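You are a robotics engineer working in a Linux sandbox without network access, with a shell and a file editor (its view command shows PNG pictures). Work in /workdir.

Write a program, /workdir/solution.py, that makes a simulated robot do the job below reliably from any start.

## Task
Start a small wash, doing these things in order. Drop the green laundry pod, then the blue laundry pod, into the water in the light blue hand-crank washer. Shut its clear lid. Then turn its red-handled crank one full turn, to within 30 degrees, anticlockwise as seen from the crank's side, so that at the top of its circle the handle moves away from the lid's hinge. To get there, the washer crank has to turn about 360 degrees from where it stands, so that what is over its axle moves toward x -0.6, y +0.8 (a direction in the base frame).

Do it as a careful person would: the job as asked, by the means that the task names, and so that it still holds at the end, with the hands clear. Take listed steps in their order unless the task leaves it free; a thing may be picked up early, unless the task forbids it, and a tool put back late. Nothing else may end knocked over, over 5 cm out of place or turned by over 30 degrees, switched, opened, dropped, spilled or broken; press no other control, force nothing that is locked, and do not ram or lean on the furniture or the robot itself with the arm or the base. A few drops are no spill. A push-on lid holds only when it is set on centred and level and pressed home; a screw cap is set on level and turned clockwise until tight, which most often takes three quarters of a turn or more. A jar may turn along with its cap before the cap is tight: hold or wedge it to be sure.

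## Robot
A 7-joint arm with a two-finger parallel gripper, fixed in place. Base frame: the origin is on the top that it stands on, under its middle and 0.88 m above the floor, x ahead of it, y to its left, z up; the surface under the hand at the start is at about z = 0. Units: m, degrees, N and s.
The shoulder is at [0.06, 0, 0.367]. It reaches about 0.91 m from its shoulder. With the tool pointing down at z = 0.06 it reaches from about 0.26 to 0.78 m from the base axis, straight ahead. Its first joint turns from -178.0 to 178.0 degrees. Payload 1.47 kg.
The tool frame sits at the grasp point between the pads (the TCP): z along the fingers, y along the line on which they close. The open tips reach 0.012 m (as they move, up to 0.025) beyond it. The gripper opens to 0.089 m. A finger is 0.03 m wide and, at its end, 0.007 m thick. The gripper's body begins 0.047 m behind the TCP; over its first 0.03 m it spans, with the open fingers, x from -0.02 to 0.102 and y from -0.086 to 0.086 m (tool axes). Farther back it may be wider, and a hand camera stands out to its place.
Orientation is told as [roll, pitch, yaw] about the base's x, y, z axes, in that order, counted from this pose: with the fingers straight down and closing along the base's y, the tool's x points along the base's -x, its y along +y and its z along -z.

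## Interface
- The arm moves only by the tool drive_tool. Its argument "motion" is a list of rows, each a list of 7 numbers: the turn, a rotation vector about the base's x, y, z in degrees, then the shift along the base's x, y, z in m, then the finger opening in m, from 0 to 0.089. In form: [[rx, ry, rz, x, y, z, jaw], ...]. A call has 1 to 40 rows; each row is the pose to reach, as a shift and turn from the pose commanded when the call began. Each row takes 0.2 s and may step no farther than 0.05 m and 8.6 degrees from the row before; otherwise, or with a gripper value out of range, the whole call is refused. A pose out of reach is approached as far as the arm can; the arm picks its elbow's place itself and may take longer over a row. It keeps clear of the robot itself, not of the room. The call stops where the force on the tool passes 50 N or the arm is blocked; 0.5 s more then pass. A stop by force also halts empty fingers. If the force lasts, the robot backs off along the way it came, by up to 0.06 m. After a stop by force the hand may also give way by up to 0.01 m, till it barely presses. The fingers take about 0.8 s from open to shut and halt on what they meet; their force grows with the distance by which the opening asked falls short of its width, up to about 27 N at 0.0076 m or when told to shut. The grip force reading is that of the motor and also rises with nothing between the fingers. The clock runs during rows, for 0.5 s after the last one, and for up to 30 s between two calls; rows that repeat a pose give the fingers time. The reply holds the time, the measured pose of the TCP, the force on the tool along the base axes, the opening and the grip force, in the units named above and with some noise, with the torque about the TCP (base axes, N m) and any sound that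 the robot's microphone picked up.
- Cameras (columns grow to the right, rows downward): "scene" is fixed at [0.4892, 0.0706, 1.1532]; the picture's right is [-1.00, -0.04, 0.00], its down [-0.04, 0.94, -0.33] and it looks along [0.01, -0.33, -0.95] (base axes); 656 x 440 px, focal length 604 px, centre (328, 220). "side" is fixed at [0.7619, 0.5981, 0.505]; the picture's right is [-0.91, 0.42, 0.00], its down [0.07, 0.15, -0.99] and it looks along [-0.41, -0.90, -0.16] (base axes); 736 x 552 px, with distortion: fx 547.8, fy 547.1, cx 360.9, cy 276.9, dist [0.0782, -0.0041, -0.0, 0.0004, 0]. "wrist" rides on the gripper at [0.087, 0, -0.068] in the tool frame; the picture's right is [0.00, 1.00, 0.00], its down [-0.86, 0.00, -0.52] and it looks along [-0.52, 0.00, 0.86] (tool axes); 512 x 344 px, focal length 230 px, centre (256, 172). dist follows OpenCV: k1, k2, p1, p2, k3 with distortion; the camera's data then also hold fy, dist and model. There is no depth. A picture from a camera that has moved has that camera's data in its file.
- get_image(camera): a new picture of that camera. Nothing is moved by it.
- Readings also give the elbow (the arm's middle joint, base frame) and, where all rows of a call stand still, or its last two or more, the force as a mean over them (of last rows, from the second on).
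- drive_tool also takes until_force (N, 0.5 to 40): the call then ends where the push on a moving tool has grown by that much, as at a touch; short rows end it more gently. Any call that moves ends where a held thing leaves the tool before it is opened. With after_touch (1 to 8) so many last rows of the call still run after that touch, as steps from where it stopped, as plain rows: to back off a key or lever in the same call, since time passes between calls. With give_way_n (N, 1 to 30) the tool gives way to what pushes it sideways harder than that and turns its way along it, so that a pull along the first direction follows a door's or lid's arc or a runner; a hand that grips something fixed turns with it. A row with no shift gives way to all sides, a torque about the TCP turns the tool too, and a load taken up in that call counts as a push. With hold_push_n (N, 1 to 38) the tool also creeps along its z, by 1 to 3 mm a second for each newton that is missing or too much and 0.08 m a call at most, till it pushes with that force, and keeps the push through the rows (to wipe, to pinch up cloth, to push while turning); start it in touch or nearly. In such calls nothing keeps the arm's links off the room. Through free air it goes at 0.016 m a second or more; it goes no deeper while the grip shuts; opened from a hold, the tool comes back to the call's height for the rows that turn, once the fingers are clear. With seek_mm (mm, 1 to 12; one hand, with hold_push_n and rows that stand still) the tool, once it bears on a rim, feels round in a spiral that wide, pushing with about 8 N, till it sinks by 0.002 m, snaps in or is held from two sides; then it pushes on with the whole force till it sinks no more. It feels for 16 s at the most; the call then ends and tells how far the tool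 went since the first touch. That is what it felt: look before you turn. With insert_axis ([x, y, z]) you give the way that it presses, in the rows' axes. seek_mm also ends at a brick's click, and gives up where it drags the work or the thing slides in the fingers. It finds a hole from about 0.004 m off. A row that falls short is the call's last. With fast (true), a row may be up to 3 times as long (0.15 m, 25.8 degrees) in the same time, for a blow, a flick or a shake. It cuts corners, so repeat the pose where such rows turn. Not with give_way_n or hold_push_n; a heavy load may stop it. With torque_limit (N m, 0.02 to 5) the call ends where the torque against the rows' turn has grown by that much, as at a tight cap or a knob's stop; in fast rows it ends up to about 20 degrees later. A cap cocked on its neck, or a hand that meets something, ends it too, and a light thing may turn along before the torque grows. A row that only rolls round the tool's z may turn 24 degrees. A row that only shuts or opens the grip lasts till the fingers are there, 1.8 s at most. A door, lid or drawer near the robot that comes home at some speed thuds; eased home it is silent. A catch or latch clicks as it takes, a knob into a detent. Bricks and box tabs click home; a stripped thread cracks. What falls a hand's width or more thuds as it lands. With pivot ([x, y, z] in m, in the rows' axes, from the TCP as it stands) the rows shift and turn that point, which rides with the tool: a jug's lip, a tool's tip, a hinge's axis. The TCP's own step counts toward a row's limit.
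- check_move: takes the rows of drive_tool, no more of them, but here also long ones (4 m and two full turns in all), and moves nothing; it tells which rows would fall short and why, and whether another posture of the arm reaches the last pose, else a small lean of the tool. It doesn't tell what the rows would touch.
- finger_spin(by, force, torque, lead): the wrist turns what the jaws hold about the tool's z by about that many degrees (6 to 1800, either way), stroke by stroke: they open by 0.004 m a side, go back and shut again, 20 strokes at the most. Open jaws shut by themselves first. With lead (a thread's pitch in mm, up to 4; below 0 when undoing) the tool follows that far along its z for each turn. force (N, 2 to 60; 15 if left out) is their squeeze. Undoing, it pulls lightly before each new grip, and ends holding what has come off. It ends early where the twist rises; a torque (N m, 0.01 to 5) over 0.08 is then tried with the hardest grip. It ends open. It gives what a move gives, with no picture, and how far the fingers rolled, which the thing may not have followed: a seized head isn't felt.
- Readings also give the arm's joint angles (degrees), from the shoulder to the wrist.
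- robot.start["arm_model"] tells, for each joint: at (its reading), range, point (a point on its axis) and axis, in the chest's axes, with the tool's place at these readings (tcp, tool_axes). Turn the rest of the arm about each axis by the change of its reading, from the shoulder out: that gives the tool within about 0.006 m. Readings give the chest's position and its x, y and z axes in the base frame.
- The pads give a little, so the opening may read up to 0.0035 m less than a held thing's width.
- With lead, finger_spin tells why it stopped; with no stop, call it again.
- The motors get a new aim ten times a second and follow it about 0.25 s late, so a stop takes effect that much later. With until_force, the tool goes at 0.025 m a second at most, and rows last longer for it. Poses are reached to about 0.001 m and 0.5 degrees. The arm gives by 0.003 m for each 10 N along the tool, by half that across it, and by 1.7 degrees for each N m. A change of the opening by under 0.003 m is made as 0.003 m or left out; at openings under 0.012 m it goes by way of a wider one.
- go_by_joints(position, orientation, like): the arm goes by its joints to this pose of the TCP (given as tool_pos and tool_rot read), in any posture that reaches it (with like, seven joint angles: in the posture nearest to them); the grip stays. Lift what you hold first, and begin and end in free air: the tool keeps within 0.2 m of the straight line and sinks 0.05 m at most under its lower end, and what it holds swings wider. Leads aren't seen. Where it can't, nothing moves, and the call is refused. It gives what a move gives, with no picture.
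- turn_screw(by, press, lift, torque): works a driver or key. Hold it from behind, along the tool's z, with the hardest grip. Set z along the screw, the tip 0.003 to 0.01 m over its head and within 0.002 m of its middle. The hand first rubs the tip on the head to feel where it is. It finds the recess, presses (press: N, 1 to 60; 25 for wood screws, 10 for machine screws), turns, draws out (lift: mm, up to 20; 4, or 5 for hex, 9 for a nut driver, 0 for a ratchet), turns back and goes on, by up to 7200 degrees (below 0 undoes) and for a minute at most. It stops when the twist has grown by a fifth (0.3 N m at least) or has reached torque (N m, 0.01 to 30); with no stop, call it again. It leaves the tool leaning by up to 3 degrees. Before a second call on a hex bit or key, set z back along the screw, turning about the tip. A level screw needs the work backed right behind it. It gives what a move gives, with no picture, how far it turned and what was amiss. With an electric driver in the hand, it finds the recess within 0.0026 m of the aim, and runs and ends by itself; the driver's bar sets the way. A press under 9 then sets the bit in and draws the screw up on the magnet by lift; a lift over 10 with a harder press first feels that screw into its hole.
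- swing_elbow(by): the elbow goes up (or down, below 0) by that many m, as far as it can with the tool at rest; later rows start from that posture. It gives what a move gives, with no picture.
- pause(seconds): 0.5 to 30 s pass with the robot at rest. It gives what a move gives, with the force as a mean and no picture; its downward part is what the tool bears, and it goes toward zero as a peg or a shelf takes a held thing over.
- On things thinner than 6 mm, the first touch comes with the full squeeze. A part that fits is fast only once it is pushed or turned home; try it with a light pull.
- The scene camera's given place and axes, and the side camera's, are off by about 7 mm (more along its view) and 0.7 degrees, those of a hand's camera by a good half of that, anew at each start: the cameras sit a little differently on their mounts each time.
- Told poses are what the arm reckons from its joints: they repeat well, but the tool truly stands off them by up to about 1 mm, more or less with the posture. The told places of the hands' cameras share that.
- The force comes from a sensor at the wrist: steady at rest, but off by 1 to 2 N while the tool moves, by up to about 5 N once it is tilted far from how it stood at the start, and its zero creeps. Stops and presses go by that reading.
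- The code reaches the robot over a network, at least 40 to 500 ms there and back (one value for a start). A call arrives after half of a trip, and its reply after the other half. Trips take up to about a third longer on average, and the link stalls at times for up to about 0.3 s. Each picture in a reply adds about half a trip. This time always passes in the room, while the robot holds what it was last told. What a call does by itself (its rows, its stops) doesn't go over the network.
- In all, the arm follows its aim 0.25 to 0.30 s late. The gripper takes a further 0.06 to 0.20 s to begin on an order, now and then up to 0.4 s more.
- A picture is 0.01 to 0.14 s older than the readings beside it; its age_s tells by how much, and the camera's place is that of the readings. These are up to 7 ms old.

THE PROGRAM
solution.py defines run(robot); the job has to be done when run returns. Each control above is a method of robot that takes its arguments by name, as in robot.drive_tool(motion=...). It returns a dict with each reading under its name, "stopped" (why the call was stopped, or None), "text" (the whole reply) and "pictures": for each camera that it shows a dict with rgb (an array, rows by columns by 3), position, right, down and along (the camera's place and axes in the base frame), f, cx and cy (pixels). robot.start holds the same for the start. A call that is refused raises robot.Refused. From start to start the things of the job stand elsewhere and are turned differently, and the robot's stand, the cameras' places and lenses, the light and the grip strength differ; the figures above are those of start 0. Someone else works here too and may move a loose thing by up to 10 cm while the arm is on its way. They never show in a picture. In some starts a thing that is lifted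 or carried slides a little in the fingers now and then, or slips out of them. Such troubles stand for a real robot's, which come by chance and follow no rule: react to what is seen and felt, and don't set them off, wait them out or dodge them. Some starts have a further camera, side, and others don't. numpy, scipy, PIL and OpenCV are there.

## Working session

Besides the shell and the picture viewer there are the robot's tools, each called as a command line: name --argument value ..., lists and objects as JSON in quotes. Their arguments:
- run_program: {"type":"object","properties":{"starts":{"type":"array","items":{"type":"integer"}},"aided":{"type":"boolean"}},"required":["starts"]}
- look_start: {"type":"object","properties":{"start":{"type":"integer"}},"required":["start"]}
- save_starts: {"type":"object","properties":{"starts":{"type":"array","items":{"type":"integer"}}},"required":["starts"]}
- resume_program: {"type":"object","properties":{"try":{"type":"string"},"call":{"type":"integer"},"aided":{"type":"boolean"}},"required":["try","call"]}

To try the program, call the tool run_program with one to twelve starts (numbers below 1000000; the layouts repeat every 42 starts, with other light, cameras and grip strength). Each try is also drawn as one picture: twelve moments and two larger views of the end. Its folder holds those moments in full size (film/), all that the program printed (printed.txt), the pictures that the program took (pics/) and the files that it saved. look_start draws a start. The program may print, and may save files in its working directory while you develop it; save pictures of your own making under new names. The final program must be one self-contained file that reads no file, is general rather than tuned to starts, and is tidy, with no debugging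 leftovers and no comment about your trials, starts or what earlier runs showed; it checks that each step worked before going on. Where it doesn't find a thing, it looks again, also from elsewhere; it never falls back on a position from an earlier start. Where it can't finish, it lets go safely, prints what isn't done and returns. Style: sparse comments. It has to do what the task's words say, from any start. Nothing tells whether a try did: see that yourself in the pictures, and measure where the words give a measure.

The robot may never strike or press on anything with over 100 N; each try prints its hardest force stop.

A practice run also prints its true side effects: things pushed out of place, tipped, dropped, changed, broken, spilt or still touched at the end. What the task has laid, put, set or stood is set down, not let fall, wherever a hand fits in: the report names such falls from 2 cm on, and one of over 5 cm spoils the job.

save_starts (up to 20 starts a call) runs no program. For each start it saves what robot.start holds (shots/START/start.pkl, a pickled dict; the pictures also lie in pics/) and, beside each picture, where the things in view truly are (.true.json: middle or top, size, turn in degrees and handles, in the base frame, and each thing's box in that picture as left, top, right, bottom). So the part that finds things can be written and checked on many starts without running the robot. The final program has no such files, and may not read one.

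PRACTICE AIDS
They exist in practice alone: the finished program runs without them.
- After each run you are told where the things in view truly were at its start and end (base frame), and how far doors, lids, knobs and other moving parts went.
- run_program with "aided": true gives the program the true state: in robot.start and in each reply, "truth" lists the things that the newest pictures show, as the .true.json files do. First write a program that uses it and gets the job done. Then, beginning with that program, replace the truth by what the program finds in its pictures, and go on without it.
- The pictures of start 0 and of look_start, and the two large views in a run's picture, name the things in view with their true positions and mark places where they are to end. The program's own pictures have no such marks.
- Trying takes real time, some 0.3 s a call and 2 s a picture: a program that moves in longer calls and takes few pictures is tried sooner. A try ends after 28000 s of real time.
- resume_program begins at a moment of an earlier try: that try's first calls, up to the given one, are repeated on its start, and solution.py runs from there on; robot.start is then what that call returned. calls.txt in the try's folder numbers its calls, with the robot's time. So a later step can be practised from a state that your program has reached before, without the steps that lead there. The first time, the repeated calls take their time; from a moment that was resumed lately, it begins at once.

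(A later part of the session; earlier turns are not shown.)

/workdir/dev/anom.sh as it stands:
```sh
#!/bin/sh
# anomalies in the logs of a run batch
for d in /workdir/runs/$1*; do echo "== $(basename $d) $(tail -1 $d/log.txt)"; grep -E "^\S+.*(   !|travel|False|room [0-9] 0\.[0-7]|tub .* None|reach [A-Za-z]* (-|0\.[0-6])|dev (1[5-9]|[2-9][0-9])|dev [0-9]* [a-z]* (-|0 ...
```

run_program --starts '[234,236,237,239,240,241,242]'

```text
start 234: the program ran to its end; ended at 323 s after 171 calls; force stops 0; side effects: none; picture: runs/038_start234/film.png
truly, at the start (base frame, m): laundry pod middle [0.23, -0.21, 0.009], turned -136.0 degrees; hand-crank washer middle [0.691, -0.06, 0.109], turned 97.0 degrees; laundry pod middle [0.412, -0.034, 0.009], turned -42.0 degrees; hand-crank washer lid middle [0.612, -0.071, 0.333], turned to 74.7 degrees (shut 0.0, open 100.0); washer crank middle [0.682, 0.101, 0.201], turned to -0.0 degrees (shut 0.0, open 360.0); floor cleaner bottle middle [0.09, -0.309, 0.709], turned 172.0 degrees; drain cleaner bottle middle [-0.004, -0.309, 0.699], turned 179.0 degrees; drain cleaner bottle middle [-0.004, -0.38, 0.699], turned -178.0 degrees; toilet cleaner bottle middle [-0.096, -0.312, 0.692], turned 171.0 degrees; toilet cleaner bottle middle [-0.092, -0.375, 0.692], turned -180.0 degrees
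truly, at the end (base frame, m): laundry pod middle [0.769, -0.056, 0.103], turned -135.0 degrees; hand-crank washer middle [0.691, -0.06, 0.109], turned 97.0 degrees; laundry pod middle [0.677, -0.063, 0.103], turned -1.0 degrees; hand-crank washer lid middle [0.701, -0.061, 0.218], turned to -0.0 degrees (shut 0.0, open 100.0); washer crank middle [0.68, 0.101, 0.201], turned to 359.6 degrees (shut 0.0, open 360.0); dryer sheet box middle [0.722, -0.305, 0.635], turned -179.0 degrees; salt block middle [0.864, -0.313, 0.62], turned -177.0 degrees; colour sheet box middle [0.722, -0.37, 0.635], turned -178.0 degrees
truly, parts that move: hand-crank washer lid turns from 0 (shut) to 100 (open) degrees: 74.7 at the start, -0 to 74.7 on the way, -0 at the end; washer crank turns from 0 (shut) to 360 (open) degrees: -0 at the start, -0 to 359.6 on the way, 359.6 at the end; detergent dispenser pump slides from 0 (shut) to 14 (open) mm: -0 at the start, -0 to -0 on the way, -0 at the end; top centre laundry drawer slides from 0 (shut) to 420 (open) mm: 0 at the start, 0 to 0 on the way, 0 at the end; right laundry drawer slides from 0 (shut) to 420 (open) mm: 0 at the start, 0 to 0 on the way, 0 at the end; spin dryer power switch turns from 0 (shut) to 12 (open) degrees: -0 at the start, -0 to -0 on the way, -0 at the end; middle centre laundry drawer slides from 0 (shut) to 420 (open) mm: 0 at the start, 0 to 0 on the way, 0 at the end; spin dryer lid turns from 0 (shut) to 100 (open) degrees: -0 at the start, -0 to -0 on the way, -0 at the end
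Done: drop in the green pod
Done: drop in the blue pod
Done: shut the lid
Done: turn the crank

start 236: the program ran to its end; ended at 312 s after 144 calls; force stops 0; side effects: none; picture: runs/038_start236/film.png
truly, at the start (base frame, m): laundry pod middle [0.445, 0.011, 0.009], turned -147.0 degrees; hand-crank washer middle [0.69, -0.161, 0.109], turned 158.0 degrees; laundry pod middle [0.356, -0.051, 0.009], turned -33.0 degrees; hand-crank washer lid middle [0.662, -0.236, 0.333], turned to 74.7 degrees (shut 0.0, open 100.0); washer crank middle [0.545, -0.092, 0.201], turned to -0.0 degrees (shut 0.0, open 360.0)
truly, at the end (base frame, m): laundry pod middle [0.712, -0.228, 0.103], turned -77.0 degrees; hand-crank washer middle [0.69, -0.161, 0.109], turned 158.0 degrees; laundry pod middle [0.675, -0.187, 0.103], turned -161.0 degrees; hand-crank washer lid middle [0.696, -0.152, 0.218], turned to -0.0 degrees (shut 0.0, open 100.0); washer crank middle [0.545, -0.093, 0.201], turned to 359.1 degrees (shut 0.0, open 360.0); dryer sheet box middle [0.722, -0.255, 0.635], turned -179.0 degrees; colour sheet box middle [0.722, -0.32, 0.635], turned -178.0 degrees; salt block middle [0.864, -0.263, 0.62], turned -177.0 degrees; colour sheet box middle [0.722, -0.386, 0.635], turned 178.0 degrees; dryer sheet box middle [0.859, -0.339, 0.635], turned -176.0 degrees
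truly, parts that move: hand-crank washer lid turns from 0 (shut) to 100 (open) degrees: 74.7 at the start, -0 to 74.7 on the way, -0 at the end; washer crank turns from 0 (shut) to 360 (open) degrees: -0 at the start, -0 to 359.1 on the way, 359.1 at the end; top centre laundry drawer slides from 0 (shut) to 420 (open) mm: 0 at the start, 0 to 0 on the way, 0 at the end; detergent dispenser pump slides from 0 (shut) to 14 (open) mm: -0 at the start, -0 to -0 on the way, -0 at the end; middle centre laundry drawer slides from 0 (shut) to 420 (open) mm: 0 at the start, 0 to 0 on the way, 0 at the end; spin dryer lid turns from 0 (shut) to 100 (open) degrees: -0 at the start, -0 to -0 on the way, -0 at the end; spin dryer power switch turns from 0 (shut) to 12 (open) degrees: -0 at the start, -0 to -0 on the way, -0 at the end; spin dryer drum turns from 0 (shut) to 360 (open) degrees: -0 at the start, -0 to -0 on the way, -0 at the end
Done: drop in the green pod
Done: drop in the blue pod
Done: shut the lid
Done: turn the crank

start 237: the program ran to its end; ended at 312 s after 179 calls; force stops 0; side effects: none; picture: runs/038_start237/film.png
truly, at the start (base frame, m): laundry pod middle [0.391, -0.534, 0.009], turned 98.0 degrees; hand-crank washer middle [0.235, -0.266, 0.109], turned -103.0 degrees; laundry pod middle [0.614, -0.488, 0.009], turned -27.0 degrees; hand-crank washer lid middle [0.314, -0.282, 0.333], turned to 74.7 degrees (shut 0.0, open 100.0); washer crank middle [0.19, -0.421, 0.201], turned to -0.0 degrees (shut 0.0, open 360.0)
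truly, at the end (base frame, m): laundry pod middle [0.203, -0.193, 0.103], turned 117.0 degrees; hand-crank washer middle [0.235, -0.266, 0.109], turned -103.0 degrees; laundry pod middle [0.208, -0.29, 0.103], turned 84.0 degrees; hand-crank washer lid middle [0.226, -0.261, 0.218], turned to -0.0 degrees (shut 0.0, open 100.0); washer crank middle [0.191, -0.421, 0.201], turned to 358.6 degrees (shut 0.0, open 360.0); detergent dispenser pump middle [0.589, -0.175, 0.22], slid to -0.0 (shut 0.0, open 0.014)
truly, parts that move: hand-crank washer lid turns from 0 (shut) to 100 (open) degrees: 74.7 at the start, -0 to 74.7 on the way, -0 at the end; washer crank turns from 0 (shut) to 360 (open) degrees: -0 at the start, -0 to 358.6 on the way, 358.6 at the end; detergent dispenser pump slides from 0 (shut) to 14 (open) mm: -0 at the start, -0 to -0 on the way, -0 at the end; right laundry drawer slides from 0 (shut) to 420 (open) mm: 0 at the start, 0 to 0 on the way, 0 at the end; top centre laundry drawer slides from 0 (shut) to 420 (open) mm: 0 at the start, 0 to 0 on the way, 0 at the end
Done: drop in the green pod
Done: drop in the blue pod
Done: shut the lid
Done: turn the crank

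start 239: the program ran to its end; ended at 301 s after 156 calls; force stops 0; side effects: none; picture: runs/038_start239/film.png
truly, at the start (base frame, m): laundry pod middle [0.277, 0.078, 0.009], turned -139.0 degrees; hand-crank washer middle [0.694, -0.032, 0.109], turned -167.0 degrees; laundry pod middle [0.5, 0.091, 0.009], turned 120.0 degrees; hand-crank washer lid middle [0.713, -0.11, 0.333], turned to 74.7 degrees (shut 0.0, open 100.0); washer crank middle [0.535, -0.057, 0.201], turned to -0.0 degrees (shut 0.0, open 360.0)
truly, at the end (base frame, m): laundry pod middle [0.641, -0.021, 0.103], turned 159.0 degrees; hand-crank washer middle [0.694, -0.032, 0.109], turned -168.0 degrees; laundry pod middle [0.732, -0.039, 0.103], turned 71.0 degrees; hand-crank washer lid middle [0.694, -0.021, 0.218], turned to -0.0 degrees (shut 0.0, open 100.0); washer crank middle [0.535, -0.059, 0.201], turned to 357.6 degrees (shut 0.0, open 360.0); dryer sheet box middle [0.722, -0.305, 0.635], turned -179.0 degrees; colour sheet box middle [0.722, -0.37, 0.635], turned -178.0 degrees; salt block middle [0.864, -0.313, 0.62], turned -177.0 degrees; colour sheet box middle [0.722, -0.436, 0.635], turned 178.0 degrees
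truly, parts that move: hand-crank washer lid turns from 0 (shut) to 100 (open) degrees: 74.7 at the start, -0 to 74.7 on the way, -0 at the end; washer crank turns from 0 (shut) to 360 (open) degrees: -0 at the start, -0 to 357.6 on the way, 357.6 at the end; top centre laundry drawer slides from 0 (shut) to 420 (open) mm: 0 at the start, 0 to 0 on the way, 0 at the end; right laundry drawer slides from 0 (shut) to 420 (open) mm: 0 at the start, 0 to 0 on the way, 0 at the end; detergent dispenser pump slides from 0 (shut) to 14 (open) mm: -0 at the start, -0 to -0 on the way, -0 at the end; spin dryer power switch turns from 0 (shut) to 12 (open) degrees: -0 at the start, -0 to -0 on the way, -0 at the end
Done: drop in the green pod
Done: drop in the blue pod
Done: shut the lid
Done: turn the crank

start 240: the program ran to its end; ended at 333 s after 163 calls; force stops 0; side effects: none; picture: runs/038_start240/film.png
truly, at the start (base frame, m): laundry pod middle [0.164, -0.335, 0.009], turned 115.0 degrees; hand-crank washer middle [0.35, -0.625, 0.109], turned 116.0 degrees; laundry pod middle [0.118, -0.199, 0.009], turned 4.0 degrees; hand-crank washer lid middle [0.279, -0.662, 0.333], turned to 74.7 degrees (shut 0.0, open 100.0); washer crank middle [0.29, -0.476, 0.201], turned to -0.0 degrees (shut 0.0, open 360.0)
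truly, at the end (base frame, m): laundry pod middle [0.411, -0.568, 0.103], turned 141.0 degrees; hand-crank washer middle [0.35, -0.625, 0.109], turned 116.0 degrees; laundry pod middle [0.398, -0.612, 0.102], turned -30.0 degrees; hand-crank washer lid middle [0.361, -0.623, 0.218], turned to -0.0 degrees (shut 0.0, open 100.0); washer crank middle [0.288, -0.476, 0.201], turned to 358.4 degrees (shut 0.0, open 360.0); dryer sheet box middle [0.295, -0.727, 0.635], turned 136.0 degrees; colour sheet box middle [0.249, -0.772, 0.635], turned 137.0 degrees; salt block middle [0.39, -0.832, 0.62], turned 138.0 degrees; colour sheet box middle [0.202, -0.819, 0.635], turned 133.0 degrees; dryer sheet box middle [0.333, -0.882, 0.635], turned 139.0 degrees
truly, parts that move: hand-crank washer lid turns from 0 (shut) to 100 (open) degrees: 74.7 at the start, -0 to 74.7 on the way, -0 at the end; washer crank turns from 0 (shut) to 360 (open) degrees: -0 at the start, -0 to 358.4 on the way, 358.4 at the end; detergent dispenser pump slides from 0 (shut) to 14 (open) mm: -0 at the start, -0 to -0 on the way, -0 at the end; spin dryer lid turns from 0 (shut) to 100 (open) degrees: -0 at the start, -0 to -0 on the way, -0 at the end; spin dryer power switch turns from 0 (shut) to 12 (open) degrees: -0 at the start, -0 to -0 on the way, -0 at the end; spin dryer drum turns from 0 (shut) to 360 (open) degrees: -0 at the start, -0 to -0 on the way, -0 at the end
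Done: drop in the green pod
The blue pod slipped from the fingers.
Done: drop in the blue pod
Done: shut the lid
Done: turn the crank

start 241: the program ran to its end; ended at 336 s after 160 calls; force stops 0; side effects: none; picture: runs/038_start241/film.png
truly, at the start (base frame, m): laundry pod middle [0.039, -0.259, 0.009], turned 151.0 degrees; hand-crank washer middle [0.302, -0.432, 0.109], turned 132.0 degrees; laundry pod middle [0.044, -0.17, 0.009], turned 119.0 degrees; hand-crank washer lid middle [0.244, -0.488, 0.333], turned to 74.7 degrees (shut 0.0, open 100.0); washer crank middle [0.201, -0.307, 0.201], turned to -0.0 degrees (shut 0.0, open 360.0); floor cleaner bottle middle [-0.155, -0.282, 0.709], turned 127.0 degrees; floor cleaner bottle middle [-0.205, -0.335, 0.709], turned 130.0 degrees; dryer sheet box middle [0.295, -0.726, 0.635], turned 136.0 degrees; drain cleaner bottle middle [-0.221, -0.216, 0.699], turned 134.0 degrees; drain cleaner bottle middle [-0.272, -0.266, 0.699], turned 137.0 degrees; detergent dispenser pump middle [-0.094, -0.391, 0.22], slid to -0.0 (shut 0.0, open 0.014)
truly, at the end (base frame, m): laundry pod middle [0.283, -0.498, 0.103], turned 71.0 degrees; hand-crank washer middle [0.302, -0.432, 0.109], turned 132.0 degrees; laundry pod middle [0.288, -0.4, 0.103], turned 70.0 degrees; hand-crank washer lid middle [0.311, -0.427, 0.218], turned to -0.0 degrees (shut 0.0, open 100.0); washer crank middle [0.201, -0.307, 0.201], turned to 360.2 degrees (shut 0.0, open 360.0); detergent dispenser pump middle [-0.094, -0.391, 0.22], slid to -0.0 (shut 0.0, open 0.014); dryer sheet box middle [0.295, -0.726, 0.635], turned 136.0 degrees
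truly, parts that move: hand-crank washer lid turns from 0 (shut) to 100 (open) degrees: 74.7 at the start, -0 to 74.7 on the way, -0 at the end; washer crank turns from 0 (shut) to 360 (open) degrees: -0 at the start, -0 to 360.2 on the way, 360.2 at the end; detergent dispenser pump slides from 0 (shut) to 14 (open) mm: -0 at the start, -0 to -0 on the way, -0 at the end; top centre laundry drawer slides from 0 (shut) to 420 (open) mm: 0 at the start, 0 to 0 on the way, 0 at the end; right laundry drawer slides from 0 (shut) to 420 (open) mm: 0 at the start, 0 to 0 on the way, 0 at the end
Done: drop in the green pod
Done: drop in the blue pod
Done: shut the lid
Done: turn the crank

start 242: the program ran to its end; ended at 296 s after 163 calls; force stops 0; side effects: none; picture: runs/038_start242/film.png
truly, at the start (base frame, m): laundry pod middle [0.079, -0.247, 0.009], turned 91.0 degrees; hand-crank washer middle [0.367, -0.498, 0.109], turned 46.0 degrees; laundry pod middle [0.17, -0.18, 0.009], turned 47.0 degrees; hand-crank washer lid middle [0.308, -0.443, 0.333], turned to 74.7 degrees (shut 0.0, open 100.0); washer crank middle [0.486, -0.389, 0.201], turned to -0.0 degrees (shut 0.0, open 360.0); floor cleaner bottle middle [-0.155, -0.282, 0.709], turned 127.0 degrees; floor cleaner bottle middle [-0.205, -0.335, 0.709], turned 130.0 degrees; dryer sheet box middle [0.295, -0.726, 0.635], turned 136.0 degrees; drain cleaner bottle middle [-0.221, -0.216, 0.699], turned 134.0 degrees; colour sheet box middle [0.249, -0.772, 0.635], turned 137.0 degrees
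truly, at the end (base frame, m): laundry pod middle [0.446, -0.525, 0.103], turned 176.0 degrees; hand-crank washer middle [0.367, -0.498, 0.109], turned 46.0 degrees; laundry pod middle [0.38, -0.534, 0.103], turned -56.0 degrees; hand-crank washer lid middle [0.373, -0.507, 0.218], turned to -0.0 degrees (shut 0.0, open 100.0); washer crank middle [0.486, -0.389, 0.201], turned to 359.5 degrees (shut 0.0, open 360.0); dryer sheet box middle [0.295, -0.726, 0.635], turned 136.0 degrees; colour sheet box middle [0.249, -0.772, 0.635], turned 137.0 degrees; salt block middle [0.39, -0.832, 0.62], turned 138.0 degrees
truly, parts that move: hand-crank washer lid turns from 0 (shut) to 100 (open) degrees: 74.7 at the start, -0 to 74.7 on the way, -0 at the end; washer crank turns from 0 (shut) to 360 (open) degrees: -0 at the start, -0.1 to 359.5 on the way, 359.5 at the end; detergent dispenser pump slides from 0 (shut) to 14 (open) mm: -0 at the start, -0 to -0 on the way, -0 at the end; top centre laundry drawer slides from 0 (shut) to 420 (open) mm: 0 at the start, 0 to 0 on the way, 0 at the end; right laundry drawer slides from 0 (shut) to 420 (open) mm: 0 at the start, 0 to 0 on the way, 0 at the end; spin dryer power switch turns from 0 (shut) to 12 (open) degrees: -0 at the start, -0 to -0 on the way, -0 at the end
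Done: drop in the green pod
Done: drop in the blue pod
Done: shut the lid
Done: turn the crank
```

```bash
cd /workdir; sh dev/anom.sh 038; sh dev/anom.sh 035 | grep -v "^\[.*Crank"
```

```text
== 038_start234 Done: turn the crank
[  18   7]   pods green []
[  18   7]   pods green []
[  18   8]   pods blue []
[  53  11]    go None [6,-1,-41,159,-2,32,10] dev 16 room 1.38
[  78  13]   fit 1 (0.7019 -0.0593 98.0) c 0.0 [61  0  0] [0.91 0.   0.  ] False 
[ 131  17]   fit 1 (0.7018 -0.0597 97.5) c 0.0 [68  0  0] [0.94 0.   0.  ] False 
[ 169  20]    ! None ['heard: click'] F [-0.3, -1.5, -0.3] pos [0.657, 0.0433, 0.3798]
[ 184  21]    ! stopped in row 3: touch [] F [0.0, 0.0, 0.8] pos [0.7653, -0.0034, 0.2503]
[ 189  22]   fit 1 (0.7002 -0.0603 97.0) c 1.1 [52  5  0] [0.87 1.   0.  ] False 
[ 189  22]   fit 1 (0.7002 -0.0603 97.0) c 1.2 [52  5  0] [0.87 1.   0.  ] False 
[ 199  23]   fit 1 (0.7005 -0.0603 96.2) c -0.3 [53  5  3] [0.88 1.   1.  ] False 
[ 199  24]   fit 1 (0.7005 -0.0603 96.2) c -0.3 [53  5  3] [0.88 1.   1.  ] False 
[ 214  28] reach TurnCrank 1.48 [26,33,19,105,-84,80,21] 0-360
== 038_start236 Done: turn the crank
[  57  11]   fit 1 (0.6967 -0.1528 157.5) c -0.1 [56  0  0] [0.97 0.   0.  ] False 
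[ 146  17]    ! None ['heard: click'] F [-0.1, 0.2, -0.1] pos [0.6396, -0.1284, 0.4187]
[ 163  18]    ! stopped in row 4: touch [] F [-0.7, 0.6, 0.5] pos [0.6775, -0.0668, 0.2472]
[ 192  23] reach TurnCrank 1.30 [32,13,-15,117,-44,75,-126] -0-360
== 038_start237 Done: turn the crank
[  16   7] room 4 0.77 (1.1116 -0.4807 134.8)
[  16   8]   pods blue []
[  50  10]   fit 1 (0.2259 -0.2606 257.3) c 0.4 [55  0  0] [0.96 0.   0.  ] False 
[ 128  18]   fit 1 (0.2251 -0.2622 256.7) c -0.7 [49  5  0] [0.88 1.   0.  ] False 
[ 167  22]    ! None ['heard: click'] F [0.1, 1.1, 0.2] pos [0.2136, -0.3334, 0.4125]
[ 180  23]    ! stopped in row 3: touch [] F [0.0, -0.3, 0.5] pos [0.1474, -0.2987, 0.2491]
[ 198  28] reach TurnCrank 1.37 [-74,23,5,89,-10,88,39] -1-360
== 038_start239 Done: turn the crank
[  17   9]   pods green []
[  17   9]   pods green []
[  17   9]   pods blue []
[  72  14]   fit 1 (0.6924 -0.0227 192.1) c 0.9 [54  0  0] [0.87 0.   0.  ] False 
[ 153  20]    ! None ['heard: click'] F [-0.4, 0.1, 0.2] pos [0.6991, -0.0145, 0.4303]
[ 167  21]    ! stopped in row 4: touch [] F [-0.5, 0.4, 1.1] pos [0.6312, 0.0406, 0.2465]
[ 188  25] reach TurnCrank 1.30 [40,3,-19,128,-48,69,-145] 0-360
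== 038_start240 Done: turn the crank
[  17   9]   pods green []
[  17   9]   pods blue []
[  17   9]   pods blue []
[  17   9]   pods blue []
[  59  12]   fit 1 (0.3601 -0.6225 115.2) c 0.4 [55  1  0] [0.92 0.5  0.  ] False 
[ 103  15]    ! the held thing left the tool; the commanded pose is now the measured one ['heard: thud'] F [0.2, 0.0, 0.7] pos [0.2618, -0.2813, 0.169]
[ 103  15]   travel the held thing left the tool; the commanded pose is now the measured one
[ 133  17]   fit 1 (0.3602 -0.6226 115.5) c 0.3 [57  0  0] [0.95 0.   0.  ] False 
[ 172  21]    ! None ['heard: click'] F [-0.3, -0.4, 0.3] pos [0.3159, -0.5521, 0.4065]
[ 189  22]    ! stopped in row 5: touch [] F [-0.2, 0.0, 1.6] pos [0.4193, -0.545, 0.2461]
[ 210  27] reach TurnCrank 1.30 [-51,13,14,115,-50,74,-133] 0-360
== 038_start241 Done: turn the crank
[  16   8] room 4 0.75 (-0.6215 -0.0841 315.0)
[  16   8]   pods green []
[  42  11]    go None [-74,-2,-15,161,-15,31,-43] dev 15 self 2.23
[  69  13]   fit 1 (0.3104 -0.4282 130.9) c -1.1 [58  7  0] [0.97 0.54 0.  ] False 
[ 124  17]   fit 1 (0.3104 -0.4281 131.9) c -0.5 [41  5  0] [0.84 0.56 0.  ] False 
[ 164  20]    ! None ['heard: click'] F [-0.2, -0.2, 0.5] pos [0.2929, -0.4035, 0.4267]
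[ 180  20]    ! stopped in row 3: touch [] F [0.2, 0.1, 1.7] pos [0.4001, -0.4144, 0.2473]
[ 211  26] reach TurnCrank 1.20 [30,12,-44,140,134,-60,62] 0-360
== 038_start242 Done: turn the crank
[  14   7] room 4 0.78 (-0.6194 -0.0877 315.0)
[  14   7]   pods green []
[  14   7]   pods green []
[  14   7]   pods blue []
[  55  10]   fit 1 (0.3724 -0.5067 45.3) c -0.4 [57  5  0] [0.98 1.   0.  ] False 
[  74  11]    go None [-64,-3,26,155,-10,51,153] dev 15 self 2.23
[  81  12]    go None [-82,-3,28,162,-2,38,-8] dev 18 self 2.23
[ 103  13]   fit 1 (0.3719 -0.5071 45.6) c 0.1 [57  0  0] [0.95 0.   0.  ] False 
[ 144  16]    ! None ['heard: click'] F [0.0, 0.2, 0.6] pos [0.4143, -0.449, 0.4115]
[ 158  17]    ! stopped in row 5: touch [] F [0.2, 0.3, 1.2] pos [0.4615, -0.5129, 0.2471]
[ 170  18]    go None [-39,2,-24,108,19,60,-112] dev 15 room 2.17
[ 181  22] reach TurnCrank 1.26 [3,19,-18,116,-62,59,-3] -1-360
== 035_start220 Done: turn the crank
[  13   6] room 4 0.77 (-0.3680 -0.5000 0.0)
[  13   7]   pods green []
[  13   7]   pods blue []
[  13   7]   pods blue []
[  42  10]   fit 1 (0.6387 0.0168 265.8) c 0.3 [39  0  0] [0.87 0.   0.  ] False 
[  83  13]   fit 1 (0.6385 0.0168 266.0) c 0.3 [53  0  0] [0.88 0.   0.  ] False 
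[ 108  16]    go None [27,1,-27,100,-7,60,-31] dev 18 self 2.23
[ 117  16]    ! None ['heard: click'] F [-1.2, 0.3, -0.1] pos [0.6366, 0.0268, 0.4297]
[ 130  16]    ! stopped in row 3: touch [] F [-1.2, -0.2, 1.9] pos [0.5682, -0.0375, 0.2488]
[ 207  26]   fit 1 (0.4942 0.0349 307.9) c 112.8 [10 18  7] [0.16 1.   0.5 ] False 
[ 212  26]    go None [45,4,-42,102,-5,80,142] dev 15 self 2.23
== 035_start229 Done: turn the crank
[  15   7]   pods green []
[  15   7]   pods green []
[  15   7]   pods green []
[  15   7]   pods blue []
[  15   7]   pods blue []
[  15   7]   pods blue []
[  55  11]   fit 1 (0.5543 -0.0842 48.1) c -0.7 [55  5  1] [0.87 1.   1.  ] False 
[ 102  21] reach Pick 0.49 [-98,-12,18,170,-1,40,-159] 
[ 128  23]   fit 1 (0.5548 -0.0839 48.8) c -0.2 [52  0  0] [0.9 0.  0. ] False 
[ 169  27]    ! None ['heard: click'] F [1.0, -0.6, 1.7] pos [0.4362, -0.1344, 0.3474]
[ 184  28]    ! stopped in row 4: touch [] F [0.8, -0.1, 2.2] pos [0.6435, -0.0983, 0.247]
== 035_start230 Done: turn the crank
[  22   7] room 4 0.70 (-0.3738 -0.5076 0.2)
[  22   7]   pods blue []
[  30   8]    go None [-8,-3,15,121,-6,76,-91] dev 15 self 2.23
[  67  11]   fit 1 (0.5751 -0.1135 148.3) c 0.8 [56  0  0] [0.98 0.   0.  ] False 
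[ 120  15]   fit 1 (0.5743 -0.1130 148.3) c 5.1 [56  6  0] [0.88 0.67 0.  ] False 
[ 160  18]    ! None ['heard: click'] F [-1.5, 0.2, -1.5] pos [0.5717, -0.1042, 0.4293]
[ 173  19]    ! stopped in row 5: touch [] F [-0.5, 0.6, 0.0] pos [0.6437, -0.0469, 0.2456]
== 035_start233 Done: turn the crank
[  18   7]   pods green []
[  72  17]    ! None ['heard: thud'] F [-0.4, -0.4, 0.2] pos [0.7258, -0.0609, 0.2458]
[ 118  26] reach Drop 0.69 [2,53,-40,42,50,99,-41] 
[ 125  26]    ! None ['heard: thud'] F [-0.4, -0.3, 0.1] pos [0.7211, -0.0508, 0.2462]
[ 157  30]    ! None ['heard: click'] F [-0.7, -1.0, 1.1] pos [0.6244, -0.1331, 0.3131]
[ 181  31]    ! stopped in row 4: touch [] F [-0.7, -0.1, 1.7] pos [0.7562, -0.0872, 0.2493]
```

run_program --starts '[243,246,247,248,249,250]'

```text
start 243: the program ran to its end; ended at 334 s after 156 calls; force stops 0; side effects: none; picture: runs/039_start243/film.png
truly, at the start (base frame, m): laundry pod middle [0.201, -0.03, 0.009], turned 76.0 degrees; hand-crank washer middle [0.558, 0.283, 0.109], turned 179.0 degrees; laundry pod middle [0.379, 0.11, 0.009], turned -55.0 degrees; hand-crank washer lid middle [0.56, 0.202, 0.333], turned to 74.7 degrees (shut 0.0, open 100.0); washer crank middle [0.398, 0.293, 0.201], turned to -0.0 degrees (shut 0.0, open 360.0); floor cleaner bottle middle [0.282, -0.155, 0.709], turned -143.0 degrees; floor cleaner bottle middle [0.334, -0.205, 0.709], turned -140.0 degrees; floor cleaner bottle cap middle [0.282, -0.155, 0.822], turned -143.0 degrees; dryer sheet box middle [0.727, 0.295, 0.635], turned -134.0 degrees; drain cleaner bottle middle [0.216, -0.221, 0.699], turned -136.0 degrees; floor cleaner bottle cap middle [0.334, -0.205, 0.822], turned -140.0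 degrees; colour sheet box middle [0.772, 0.248, 0.635], turned -133.0 degrees; drain cleaner bottle cap middle [0.216, -0.221, 0.802], turned -136.0 degrees
truly, at the end (base frame, m): laundry pod middle [0.529, 0.361, 0.103], turned 130.0 degrees; hand-crank washer middle [0.558, 0.282, 0.109], turned 180.0 degrees; laundry pod middle [0.601, 0.236, 0.103], turned -3.0 degrees; hand-crank washer lid middle [0.561, 0.292, 0.218], turned to -0.0 degrees (shut 0.0, open 100.0); washer crank middle [0.398, 0.293, 0.201], turned to 359.7 degrees (shut 0.0, open 360.0); dryer sheet box middle [0.727, 0.295, 0.635], turned -134.0 degrees; detergent dispenser pump middle [0.391, -0.094, 0.22], slid to -0.0 (shut 0.0, open 0.014); colour sheet box middle [0.772, 0.248, 0.635], turned -133.0 degrees
truly, parts that move: hand-crank washer lid turns from 0 (shut) to 100 (open) degrees: 74.7 at the start, -0 to 74.7 on the way, -0 at the end; washer crank turns from 0 (shut) to 360 (open) degrees: -0 at the start, -0 to 359.7 on the way, 359.7 at the end; detergent dispenser pump slides from 0 (shut) to 14 (open) mm: -0 at the start, -0 to -0 on the way, -0 at the end
Done: drop in the green pod
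Done: drop in the blue pod
Done: shut the lid
Done: turn the crank

start 246: the program ran to its end; ended at 343 s after 162 calls; force stops 0; side effects: none; picture: runs/039_start246/film.png
truly, at the start (base frame, m): laundry pod middle [-0.025, -0.145, 0.009], turned 20.0 degrees; hand-crank washer middle [0.557, -0.051, 0.109], turned -94.0 degrees; laundry pod middle [0.266, -0.096, 0.009], turned -167.0 degrees; hand-crank washer lid middle [0.638, -0.054, 0.333], turned to 74.7 degrees (shut 0.0, open 100.0); washer crank middle [0.538, -0.211, 0.201], turned to -0.0 degrees (shut 0.0, open 360.0); floor cleaner bottle middle [0.09, -0.309, 0.709], turned 172.0 degrees; drain cleaner bottle middle [-0.004, -0.309, 0.699], turned 179.0 degrees
truly, at the end (base frame, m): laundry pod middle [-0.04, -0.145, 0.009], turned 11.0 degrees; hand-crank washer middle [0.557, -0.051, 0.109], turned -94.0 degrees; laundry pod middle [0.266, -0.096, 0.009], turned -167.0 degrees; hand-crank washer lid middle [0.638, -0.054, 0.333], turned to 74.7 degrees (shut 0.0, open 100.0); washer crank middle [0.538, -0.211, 0.201], turned to -0.0 degrees (shut 0.0, open 360.0); laundry jug middle [-0.01, -0.299, 0.073], turned 20.0 degrees; detergent dispenser middle [0.21, -0.359, 0.097], turned -180.0 degrees; detergent dispenser pump middle [0.21, -0.342, 0.22], slid to -0.0 (shut 0.0, open 0.014); scouring sponge middle [-0.2, 0.0, 0.014]; delicates wash bottle middle [-0.21, -0.399, 0.109], turned 180.0 degrees
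truly, parts that move: hand-crank washer lid turns from 0 (shut) to 100 (open) degrees: 74.7 at the start, 74.7 to 74.7 on the way, 74.7 at the end; washer crank turns from 0 (shut) to 360 (open) degrees: -0 at the start, -0 to -0 on the way, -0 at the end; detergent dispenser pump slides from 0 (shut) to 14 (open) mm: -0 at the start, -0 to -0 on the way, -0 at the end; top centre laundry drawer slides from 0 (shut) to 420 (open) mm: 0 at the start, 0 to 0 on the way, 0 at the end
Stopped: the green pod could not be brought to the tub. Not done: drop in the green pod, drop in the blue pod, shut the lid, turn the crank

start 247: the program ran to its end; ended at 373 s after 198 calls; force stops 0; side effects: none; picture: runs/039_start247/film.png
truly, at the start (base frame, m): laundry pod middle [0.039, -0.154, 0.009], turned 176.0 degrees; hand-crank washer middle [0.663, 0.007, 0.109], turned -157.0 degrees; laundry pod middle [0.22, -0.002, 0.009], turned 24.0 degrees; hand-crank washer lid middle [0.698, -0.065, 0.333], turned to 74.7 degrees (shut 0.0, open 100.0); washer crank middle [0.512, -0.047, 0.201], turned to -0.0 degrees (shut 0.0, open 360.0)
truly, at the end (base frame, m): laundry pod middle [0.689, -0.036, 0.103], turned -98.0 degrees; hand-crank washer middle [0.663, 0.007, 0.109], turned -157.0 degrees; laundry pod middle [0.716, 0.064, 0.103], turned 58.0 degrees; hand-crank washer lid middle [0.662, 0.018, 0.218], turned to -0.0 degrees (shut 0.0, open 100.0); washer crank middle [0.513, -0.048, 0.201], turned to 359.2 degrees (shut 0.0, open 360.0); dryer sheet box middle [0.672, -0.305, 0.635], turned -179.0 degrees; salt block middle [0.814, -0.313, 0.62], turned -177.0 degrees; colour sheet box middle [0.672, -0.37, 0.635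], turned -178.0 degrees
truly, parts that move: hand-crank washer lid turns from 0 (shut) to 100 (open) degrees: 74.7 at the start, -0 to 74.7 on the way, -0 at the end; washer crank turns from 0 (shut) to 360 (open) degrees: -0 at the start, -0.2 to 359.2 on the way, 359.2 at the end; spin dryer power switch turns from 0 (shut) to 12 (open) degrees: -0 at the start, -0 to -0 on the way, -0 at the end; spin dryer lid turns from 0 (shut) to 100 (open) degrees: -0 at the start, -0 to -0 on the way, -0 at the end; spin dryer drum turns from 0 (shut) to 360 (open) degrees: -0 at the start, -0 to -0 on the way, -0 at the end; detergent dispenser pump slides from 0 (shut) to 14 (open) mm: -0 at the start, -0 to -0 on the way, -0 at the end; top centre laundry drawer slides from 0 (shut) to 420 (open) mm: 0 at the start, 0 to 0 on the way, 0 at the end; right laundry drawer slides from 0 (shut) to 420 (open) mm: 0 at the start, 0 to 0 on the way, 0 at the end
Done: drop in the green pod
Done: drop in the blue pod
Done: shut the lid
Done: turn the crank

start 248: the program ran to its end; ended at 273 s after 146 calls; force stops 0; side effects: none; picture: runs/039_start248/film.png
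truly, at the start (base frame, m): laundry pod middle [0.296, 0.082, 0.009], turned -96.0 degrees; hand-crank washer middle [0.66, -0.127, 0.109], turned 177.0 degrees; laundry pod middle [0.348, -0.033, 0.009], turned 165.0 degrees; hand-crank washer lid middle [0.659, -0.208, 0.333], turned to 74.7 degrees (shut 0.0, open 100.0); washer crank middle [0.5, -0.11, 0.201], turned to -0.0 degrees (shut 0.0, open 360.0); floor cleaner bottle middle [0.09, -0.309, 0.709], turned 172.0 degrees; floor cleaner bottle middle [0.091, -0.382, 0.709], turned 175.0 degrees; drain cleaner bottle middle [-0.004, -0.309, 0.699], turned 179.0 degrees; drain cleaner bottle middle [-0.004, -0.38, 0.699], turned -178.0 degrees; toilet cleaner bottle middle [-0.096, -0.312, 0.692], turned 171.0 degrees; toilet cleaner bottle middle [-0.092, -0.375, 0.692], turned -180.0 degrees; toilet cleaner bottle cap middle [-0.096, -0.312, 0.787], turned 171.0 degrees
truly, at the end (base frame, m): laundry pod middle [0.646, -0.067, 0.103], turned 163.0 degrees; hand-crank washer middle [0.66, -0.127, 0.109], turned 177.0 degrees; laundry pod middle [0.666, -0.156, 0.103], turned -155.0 degrees; hand-crank washer lid middle [0.663, -0.117, 0.218], turned to -0.0 degrees (shut 0.0, open 100.0); washer crank middle [0.5, -0.11, 0.201], turned to 359.7 degrees (shut 0.0, open 360.0); dryer sheet box middle [0.722, -0.305, 0.635], turned -179.0 degrees; colour sheet box middle [0.722, -0.37, 0.635], turned -178.0 degrees; salt block middle [0.864, -0.313, 0.62], turned -177.0 degrees; dryer sheet box middle [0.859, -0.389, 0.635], turned -176.0 degrees
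truly, parts that move: hand-crank washer lid turns from 0 (shut) to 100 (open) degrees: 74.7 at the start, -0 to 74.7 on the way, -0 at the end; washer crank turns from 0 (shut) to 360 (open) degrees: -0 at the start, -0 to 359.7 on the way, 359.7 at the end; top centre laundry drawer slides from 0 (shut) to 420 (open) mm: 0 at the start, 0 to 0 on the way, 0 at the end; detergent dispenser pump slides from 0 (shut) to 14 (open) mm: -0 at the start, -0 to -0 on the way, -0 at the end; right laundry drawer slides from 0 (shut) to 420 (open) mm: 0 at the start, 0 to 0 on the way, 0 at the end; spin dryer power switch turns from 0 (shut) to 12 (open) degrees: -0 at the start, -0 to -0 on the way, -0 at the end
Done: drop in the green pod
Done: drop in the blue pod
Done: shut the lid
Done: turn the crank

start 249: the program ran to its end; ended at 297 s after 151 calls; force stops 0; side effects: none; picture: runs/039_start249/film.png
truly, at the start (base frame, m): laundry pod middle [0.253, 0.037, 0.009], turned -149.0 degrees; hand-crank washer middle [0.682, -0.196, 0.109], turned 80.0 degrees; laundry pod middle [0.395, -0.198, 0.009], turned 151.0 degrees; hand-crank washer lid middle [0.603, -0.184, 0.333], turned to 74.7 degrees (shut 0.0, open 100.0); washer crank middle [0.72, -0.04, 0.201], turned to -0.0 degrees (shut 0.0, open 360.0); floor cleaner bottle middle [0.09, -0.309, 0.709], turned 172.0 degrees; floor cleaner bottle middle [0.091, -0.382, 0.709], turned 175.0 degrees; drain cleaner bottle middle [-0.004, -0.309, 0.699], turned 179.0 degrees; floor cleaner bottle cap middle [0.091, -0.382, 0.822], turned 175.0 degrees; drain cleaner bottle middle [-0.004, -0.38, 0.699], turned -178.0 degrees; drain cleaner bottle cap middle [-0.004, -0.309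, 0.802], turned 179.0 degrees; drain cleaner bottle cap middle [-0.004, -0.38, 0.802], turned -178.0 degrees; toilet cleaner bottle middle [-0.096, -0.312, 0.692], turned 171.0 degrees; toilet cleaner bottle middle [-0.092, -0.375, 0.692], turned -180.0 degrees; toilet cleaner bottle cap middle [-0.096, -0.312, 0.787], turned 171.0 degrees; toilet cleaner bottle cap middle [-0.092, -0.375, 0.787], turned -180.0 degrees
truly, at the end (base frame, m): laundry pod middle [0.753, -0.235, 0.103], turned -86.0 degrees; hand-crank washer middle [0.682, -0.196, 0.109], turned 80.0 degrees; laundry pod middle [0.716, -0.128, 0.103], turned 157.0 degrees; hand-crank washer lid middle [0.691, -0.2, 0.218], turned to -0.0 degrees (shut 0.0, open 100.0); washer crank middle [0.719, -0.039, 0.201], turned to 359.4 degrees (shut 0.0, open 360.0); dryer sheet box middle [0.722, -0.305, 0.635], turned -179.0 degrees; salt block middle [0.864, -0.313, 0.62], turned -177.0 degrees; colour sheet box middle [0.722, -0.37, 0.635], turned -178.0 degrees; dryer sheet box middle [0.859, -0.389, 0.635], turned -176.0 degrees; colour sheet box middle [0.722, -0.436, 0.635], turned 178.0 degrees; washing soda box middle [1.002, -0.298, 0.655], turned 177.0 degrees; salt block middle [0.993, -0.364, 0.62], turned 180.0 degrees
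truly, parts that move: hand-crank washer lid turns from 0 (shut) to 100 (open) degrees: 74.7 at the start, -0 to 74.7 on the way, -0 at the end; washer crank turns from 0 (shut) to 360 (open) degrees: -0 at the start, -0 to 359.4 on the way, 359.4 at the end; top centre laundry drawer slides from 0 (shut) to 420 (open) mm: 0 at the start, 0 to 0 on the way, 0 at the end; detergent dispenser pump slides from 0 (shut) to 14 (open) mm: -0 at the start, -0 to -0 on the way, -0 at the end; right laundry drawer slides from 0 (shut) to 420 (open) mm: 0 at the start, 0 to 0 on the way, 0 at the end; spin dryer power switch turns from 0 (shut) to 12 (open) degrees: -0 at the start, -0 to -0 on the way, -0 at the end; spin dryer lid turns from 0 (shut) to 100 (open) degrees: -0 at the start, -0 to -0 on the way, -0 at the end; spin dryer drum turns from 0 (shut) to 360 (open) degrees: -0 at the start, -0 to -0 on the way, -0 at the end
Done: drop in the green pod
Done: drop in the blue pod
Done: shut the lid
Done: turn the crank

start 250: the program ran to its end; ended at 302 s after 153 calls; force stops 0; side effects: none; picture: runs/039_start250/film.png
truly, at the start (base frame, m): laundry pod middle [0.242, -0.051, 0.009], turned 73.0 degrees; hand-crank washer middle [0.599, -0.113, 0.109], turned 119.0 degrees; laundry pod middle [0.197, -0.223, 0.009], turned 14.0 degrees; hand-crank washer lid middle [0.53, -0.155, 0.333], turned to 74.7 degrees (shut 0.0, open 100.0); washer crank middle [0.528, 0.031, 0.201], turned to -0.0 degrees (shut 0.0, open 360.0); floor cleaner bottle middle [0.09, -0.309, 0.709], turned 172.0 degrees
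truly, at the end (base frame, m): laundry pod middle [0.67, -0.134, 0.103], turned -14.0 degrees; hand-crank washer middle [0.597, -0.114, 0.109], turned 120.0 degrees; laundry pod middle [0.639, -0.077, 0.103], turned -91.0 degrees; hand-crank washer lid middle [0.607, -0.111, 0.218], turned to -0.0 degrees (shut 0.0, open 100.0); washer crank middle [0.524, 0.029, 0.201], turned to 360.1 degrees (shut 0.0, open 360.0); dryer sheet box middle [0.722, -0.305, 0.635], turned -179.0 degrees; colour sheet box middle [0.722, -0.37, 0.635], turned -178.0 degrees; salt block middle [0.864, -0.313, 0.62], turned -177.0 degrees
truly, parts that move: hand-crank washer lid turns from 0 (shut) to 100 (open) degrees: 74.7 at the start, -0 to 74.7 on the way, -0 at the end; washer crank turns from 0 (shut) to 360 (open) degrees: -0 at the start, -1 to 360.1 on the way, 360.1 at the end; detergent dispenser pump slides from 0 (shut) to 14 (open) mm: -0 at the start, -0 to -0 on the way, -0 at the end; spin dryer power switch turns from 0 (shut) to 12 (open) degrees: -0 at the start, -0 to -0 on the way, -0 at the end
Done: drop in the green pod
Done: drop in the blue pod
Done: shut the lid
Done: turn the crank
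```

```bash
cd /workdir; sed -n '1,200p' runs/039_start246/log.txt | sed 's/the force on the tool changed.*as far along as the tool got/touch/' | cut -c1-150 | sed -n '8,75p'; ls runs/039_start246/pics | grep png | wc -l; cat dev/mont.py
```

```text
[  21   8]   pods green []
[  21   8]   pods green []
[  21   8]   pods green []
[  21   8]   pods green []
[  21   8]   pods blue [('(0.2520 -0.0883 14.0)', 0.91, True)]
[  21   8]   pods blue [('(0.2623 -0.0886 13.0)', 0.92, True)]
[  21   8]   pods blue [('(0.2638 -0.0948 14.0)', 0.99, True)]
[  21   8]   pods blue [('(0.2661 -0.0950 16.0)', 1.0, False)]
[  28   8]   pods green [('(-0.0382 -0.1374 17.0)', 0.52, True)]
[  41   9]    go None [-145,-1,-13,158,50,116,-86] dev 14 self 2.23
[  42   9]    go None [-146,1,-4,150,30,93,-114] dev 22 room 2.19
[  44   9]    go None [-148,2,6,142,10,70,-142] dev 8 room 1.74
[  45  10]    go None [-148,2,6,142,10,70,-142] dev 8 room 1.77
[  45  10] reach Look 1.35 [-140,2,-2,142,10,70,-142] 
[  45  10]   pods green [('(-0.0245 -0.1442 16.0)', 1.0, True)]
[  61  19] reach Pick 0.53 [-78,-12,-13,172,-33,42,-153] 
[  70  19]   grip 0.028 0.0 F [0.0, 0.2, 0.1] crank 1
[  84  20] reach Look 1.72 [-130,-2,-21,154,17,58,-122] 
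[  84  20]   pods green [('(-0.0322 -0.1447 12.0)', 0.99, True)]
[ 100  30]    go None [-108,-12,23,172,-26,42,-156] dev 6 room 0.97
[ 101  30] reach Pick 0.55 [-113,-12,28,172,-24,42,-158] 
[ 110  30]   grip 0.028 0.1 F [0.1, 0.2, 0.1] crank 1
[ 120  30]    go None [-147,-9,10,157,5,53,-109] dev 9 self 2.23
[ 122  30] reach Look 1.72 [-149,-9,12,157,5,53,-110] 
[ 122  31]   pods green [('(-0.0374 -0.1438 15.0)', 1.0, True)]
[ 135  39] reach Pick 0.46 [-96,-8,10,170,-32,43,-153] 
[ 144  39]   grip 0.028 0.1 F [-0.2, 0.2, 0.2] crank 1
[ 153  40]    go None [-132,-11,-15,157,-7,63,-127] dev 8 self 2.23
[ 155  40]    go None [-133,-8,-14,159,12,51,-118] dev 6 self 2.23
[ 156  40]    go None [-133,-7,-14,159,12,50,-117] dev 7 self 2.23
[ 157  40] reach Look 1.72 [-132,-7,-14,160,12,50,-117] 
[ 157  40]   pods green [('(-0.0387 -0.1440 6.0)', 1.0, True)]
[ 175  48] reach Pick 0.37 [-119,-5,-12,163,3,43,137] 
[ 184  48]   grip 0.028 0.1 F [0.0, 0.2, 0.6] crank 1
[ 196  48]    go None [-135,-5,-7,150,2,55,-40] dev 7 room 2.12
[ 199  48]    go None [-139,0,0,149,5,58,-111] dev 18 room 1.94
[ 200  48]    go None [-139,0,0,149,5,58,-111] dev 18 room 1.94
[ 200  48] reach Look 1.51 [-121,0,-18,149,5,59,-111] 
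[ 200  48]   pods green [('(-0.0392 -0.1443 12.0)', 1.0, True)]
[ 217  55] reach Pick 0.38 [-115,-4,-17,163,3,43,136] 
[ 225  55]   grip 0.028 0.0 F [-0.4, 0.0, 0.2] crank 1
[ 242  56] reach Look 1.72 [-127,-9,-18,156,5,54,-117] 
[ 242  56]   pods green [('(-0.0388 -0.1444 11.0)', 1.0, True)]
[ 258  63] reach Pick 0.38 [-116,-5,-15,163,3,42,136] 
[ 267  63]   grip 0.028 0.2 F [-0.3, 0.2, 0.3] crank 1
[ 282  64]    go None [-129,-5,-13,157,8,51,-125] dev 7 room 1.93
[ 283  64] reach Look 1.49 [-132,-5,-9,157,9,51,-126] 
[ 283  64]   pods green [('(-0.0386 -0.1443 9.0)', 0.99, True)]
[ 297  72] reach Pick 0.47 [-79,-11,-11,172,-38,43,-148] 
[ 306  72]   grip 0.0275 0.0 F [0.2, 0.1, 0.0] crank 1
[ 317  73] reach Look 1.72 [-129,-10,-19,162,10,49,-110] 
[ 317  73]   pods green [('(-0.0384 -0.1444 10.0)', 1.0, True)]
[ 330  81] reach Pick 0.46 [-86,-8,-2,171,-35,44,-151] 
[ 338  81]   grip 0.0275 0.1 F [0.2, 0.2, 0.2] crank 1
Stopped: the green pod could not be brought to the tub. Not done: drop in the green pod, drop in the blue pod, shut the lid, turn the crank
30
import sys;sys.path.insert(0,'/workdir/dev')
from common import *
d=sys.argv[1];fs=sorted(glob.glob(f'/workdir/runs/{d}/pics/*_wrist.png'))
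a,b=int(sys.argv[2]),int(sys.argv[3]);fs=fs[a:b]
sc=float(sys.argv[4]) if len(sys.argv)>4 else 0.8
save('/tmp/m.png',montage([cv2.imread(f)[...,::-1].copy() for f in fs],3,sc,[os.path.basename(f)[:3] for f in fs]))
```

```bash
cd /workdir/dev; ls ../runs/039_start246/ ../runs/039_start246/film; ls ../runs/039_start246/pics | grep png | tr '\n' ' '; python mont.py 039_start246 3 9 0.9
```

```text
../runs/039_start246/:
calls.txt
film
film.png
log.txt
pics
printed.txt
solution.py
views.txt

../runs/039_start246/film:
00_0s.png
01_20s.png
02_34s.png
03_68s.png
04_95s.png
05_114s.png
06_140s.png
07_167s.png
08_199s.png
09_252s.png
10_298s.png
11_343s.png
000_scene.png 000_side.png 000_wrist.png 008_wrist.png 013_wrist.png 016_scene.png 027_wrist.png 035_wrist.png 037_wrist.png 051_wrist.png 060_wrist.png 062_wrist.png 075_wrist.png 081_wrist.png 084_wrist.png 097_wrist.png 106_wrist.png 108_wrist.png 121_wrist.png 128_wrist.png 131_wrist.png 143_wrist.png 150_wrist.png 152_wrist.png 165_wrist.png 171_wrist.png 173_wrist.png 183_wrist.png 188_wrist.png 191_wrist.png 
```

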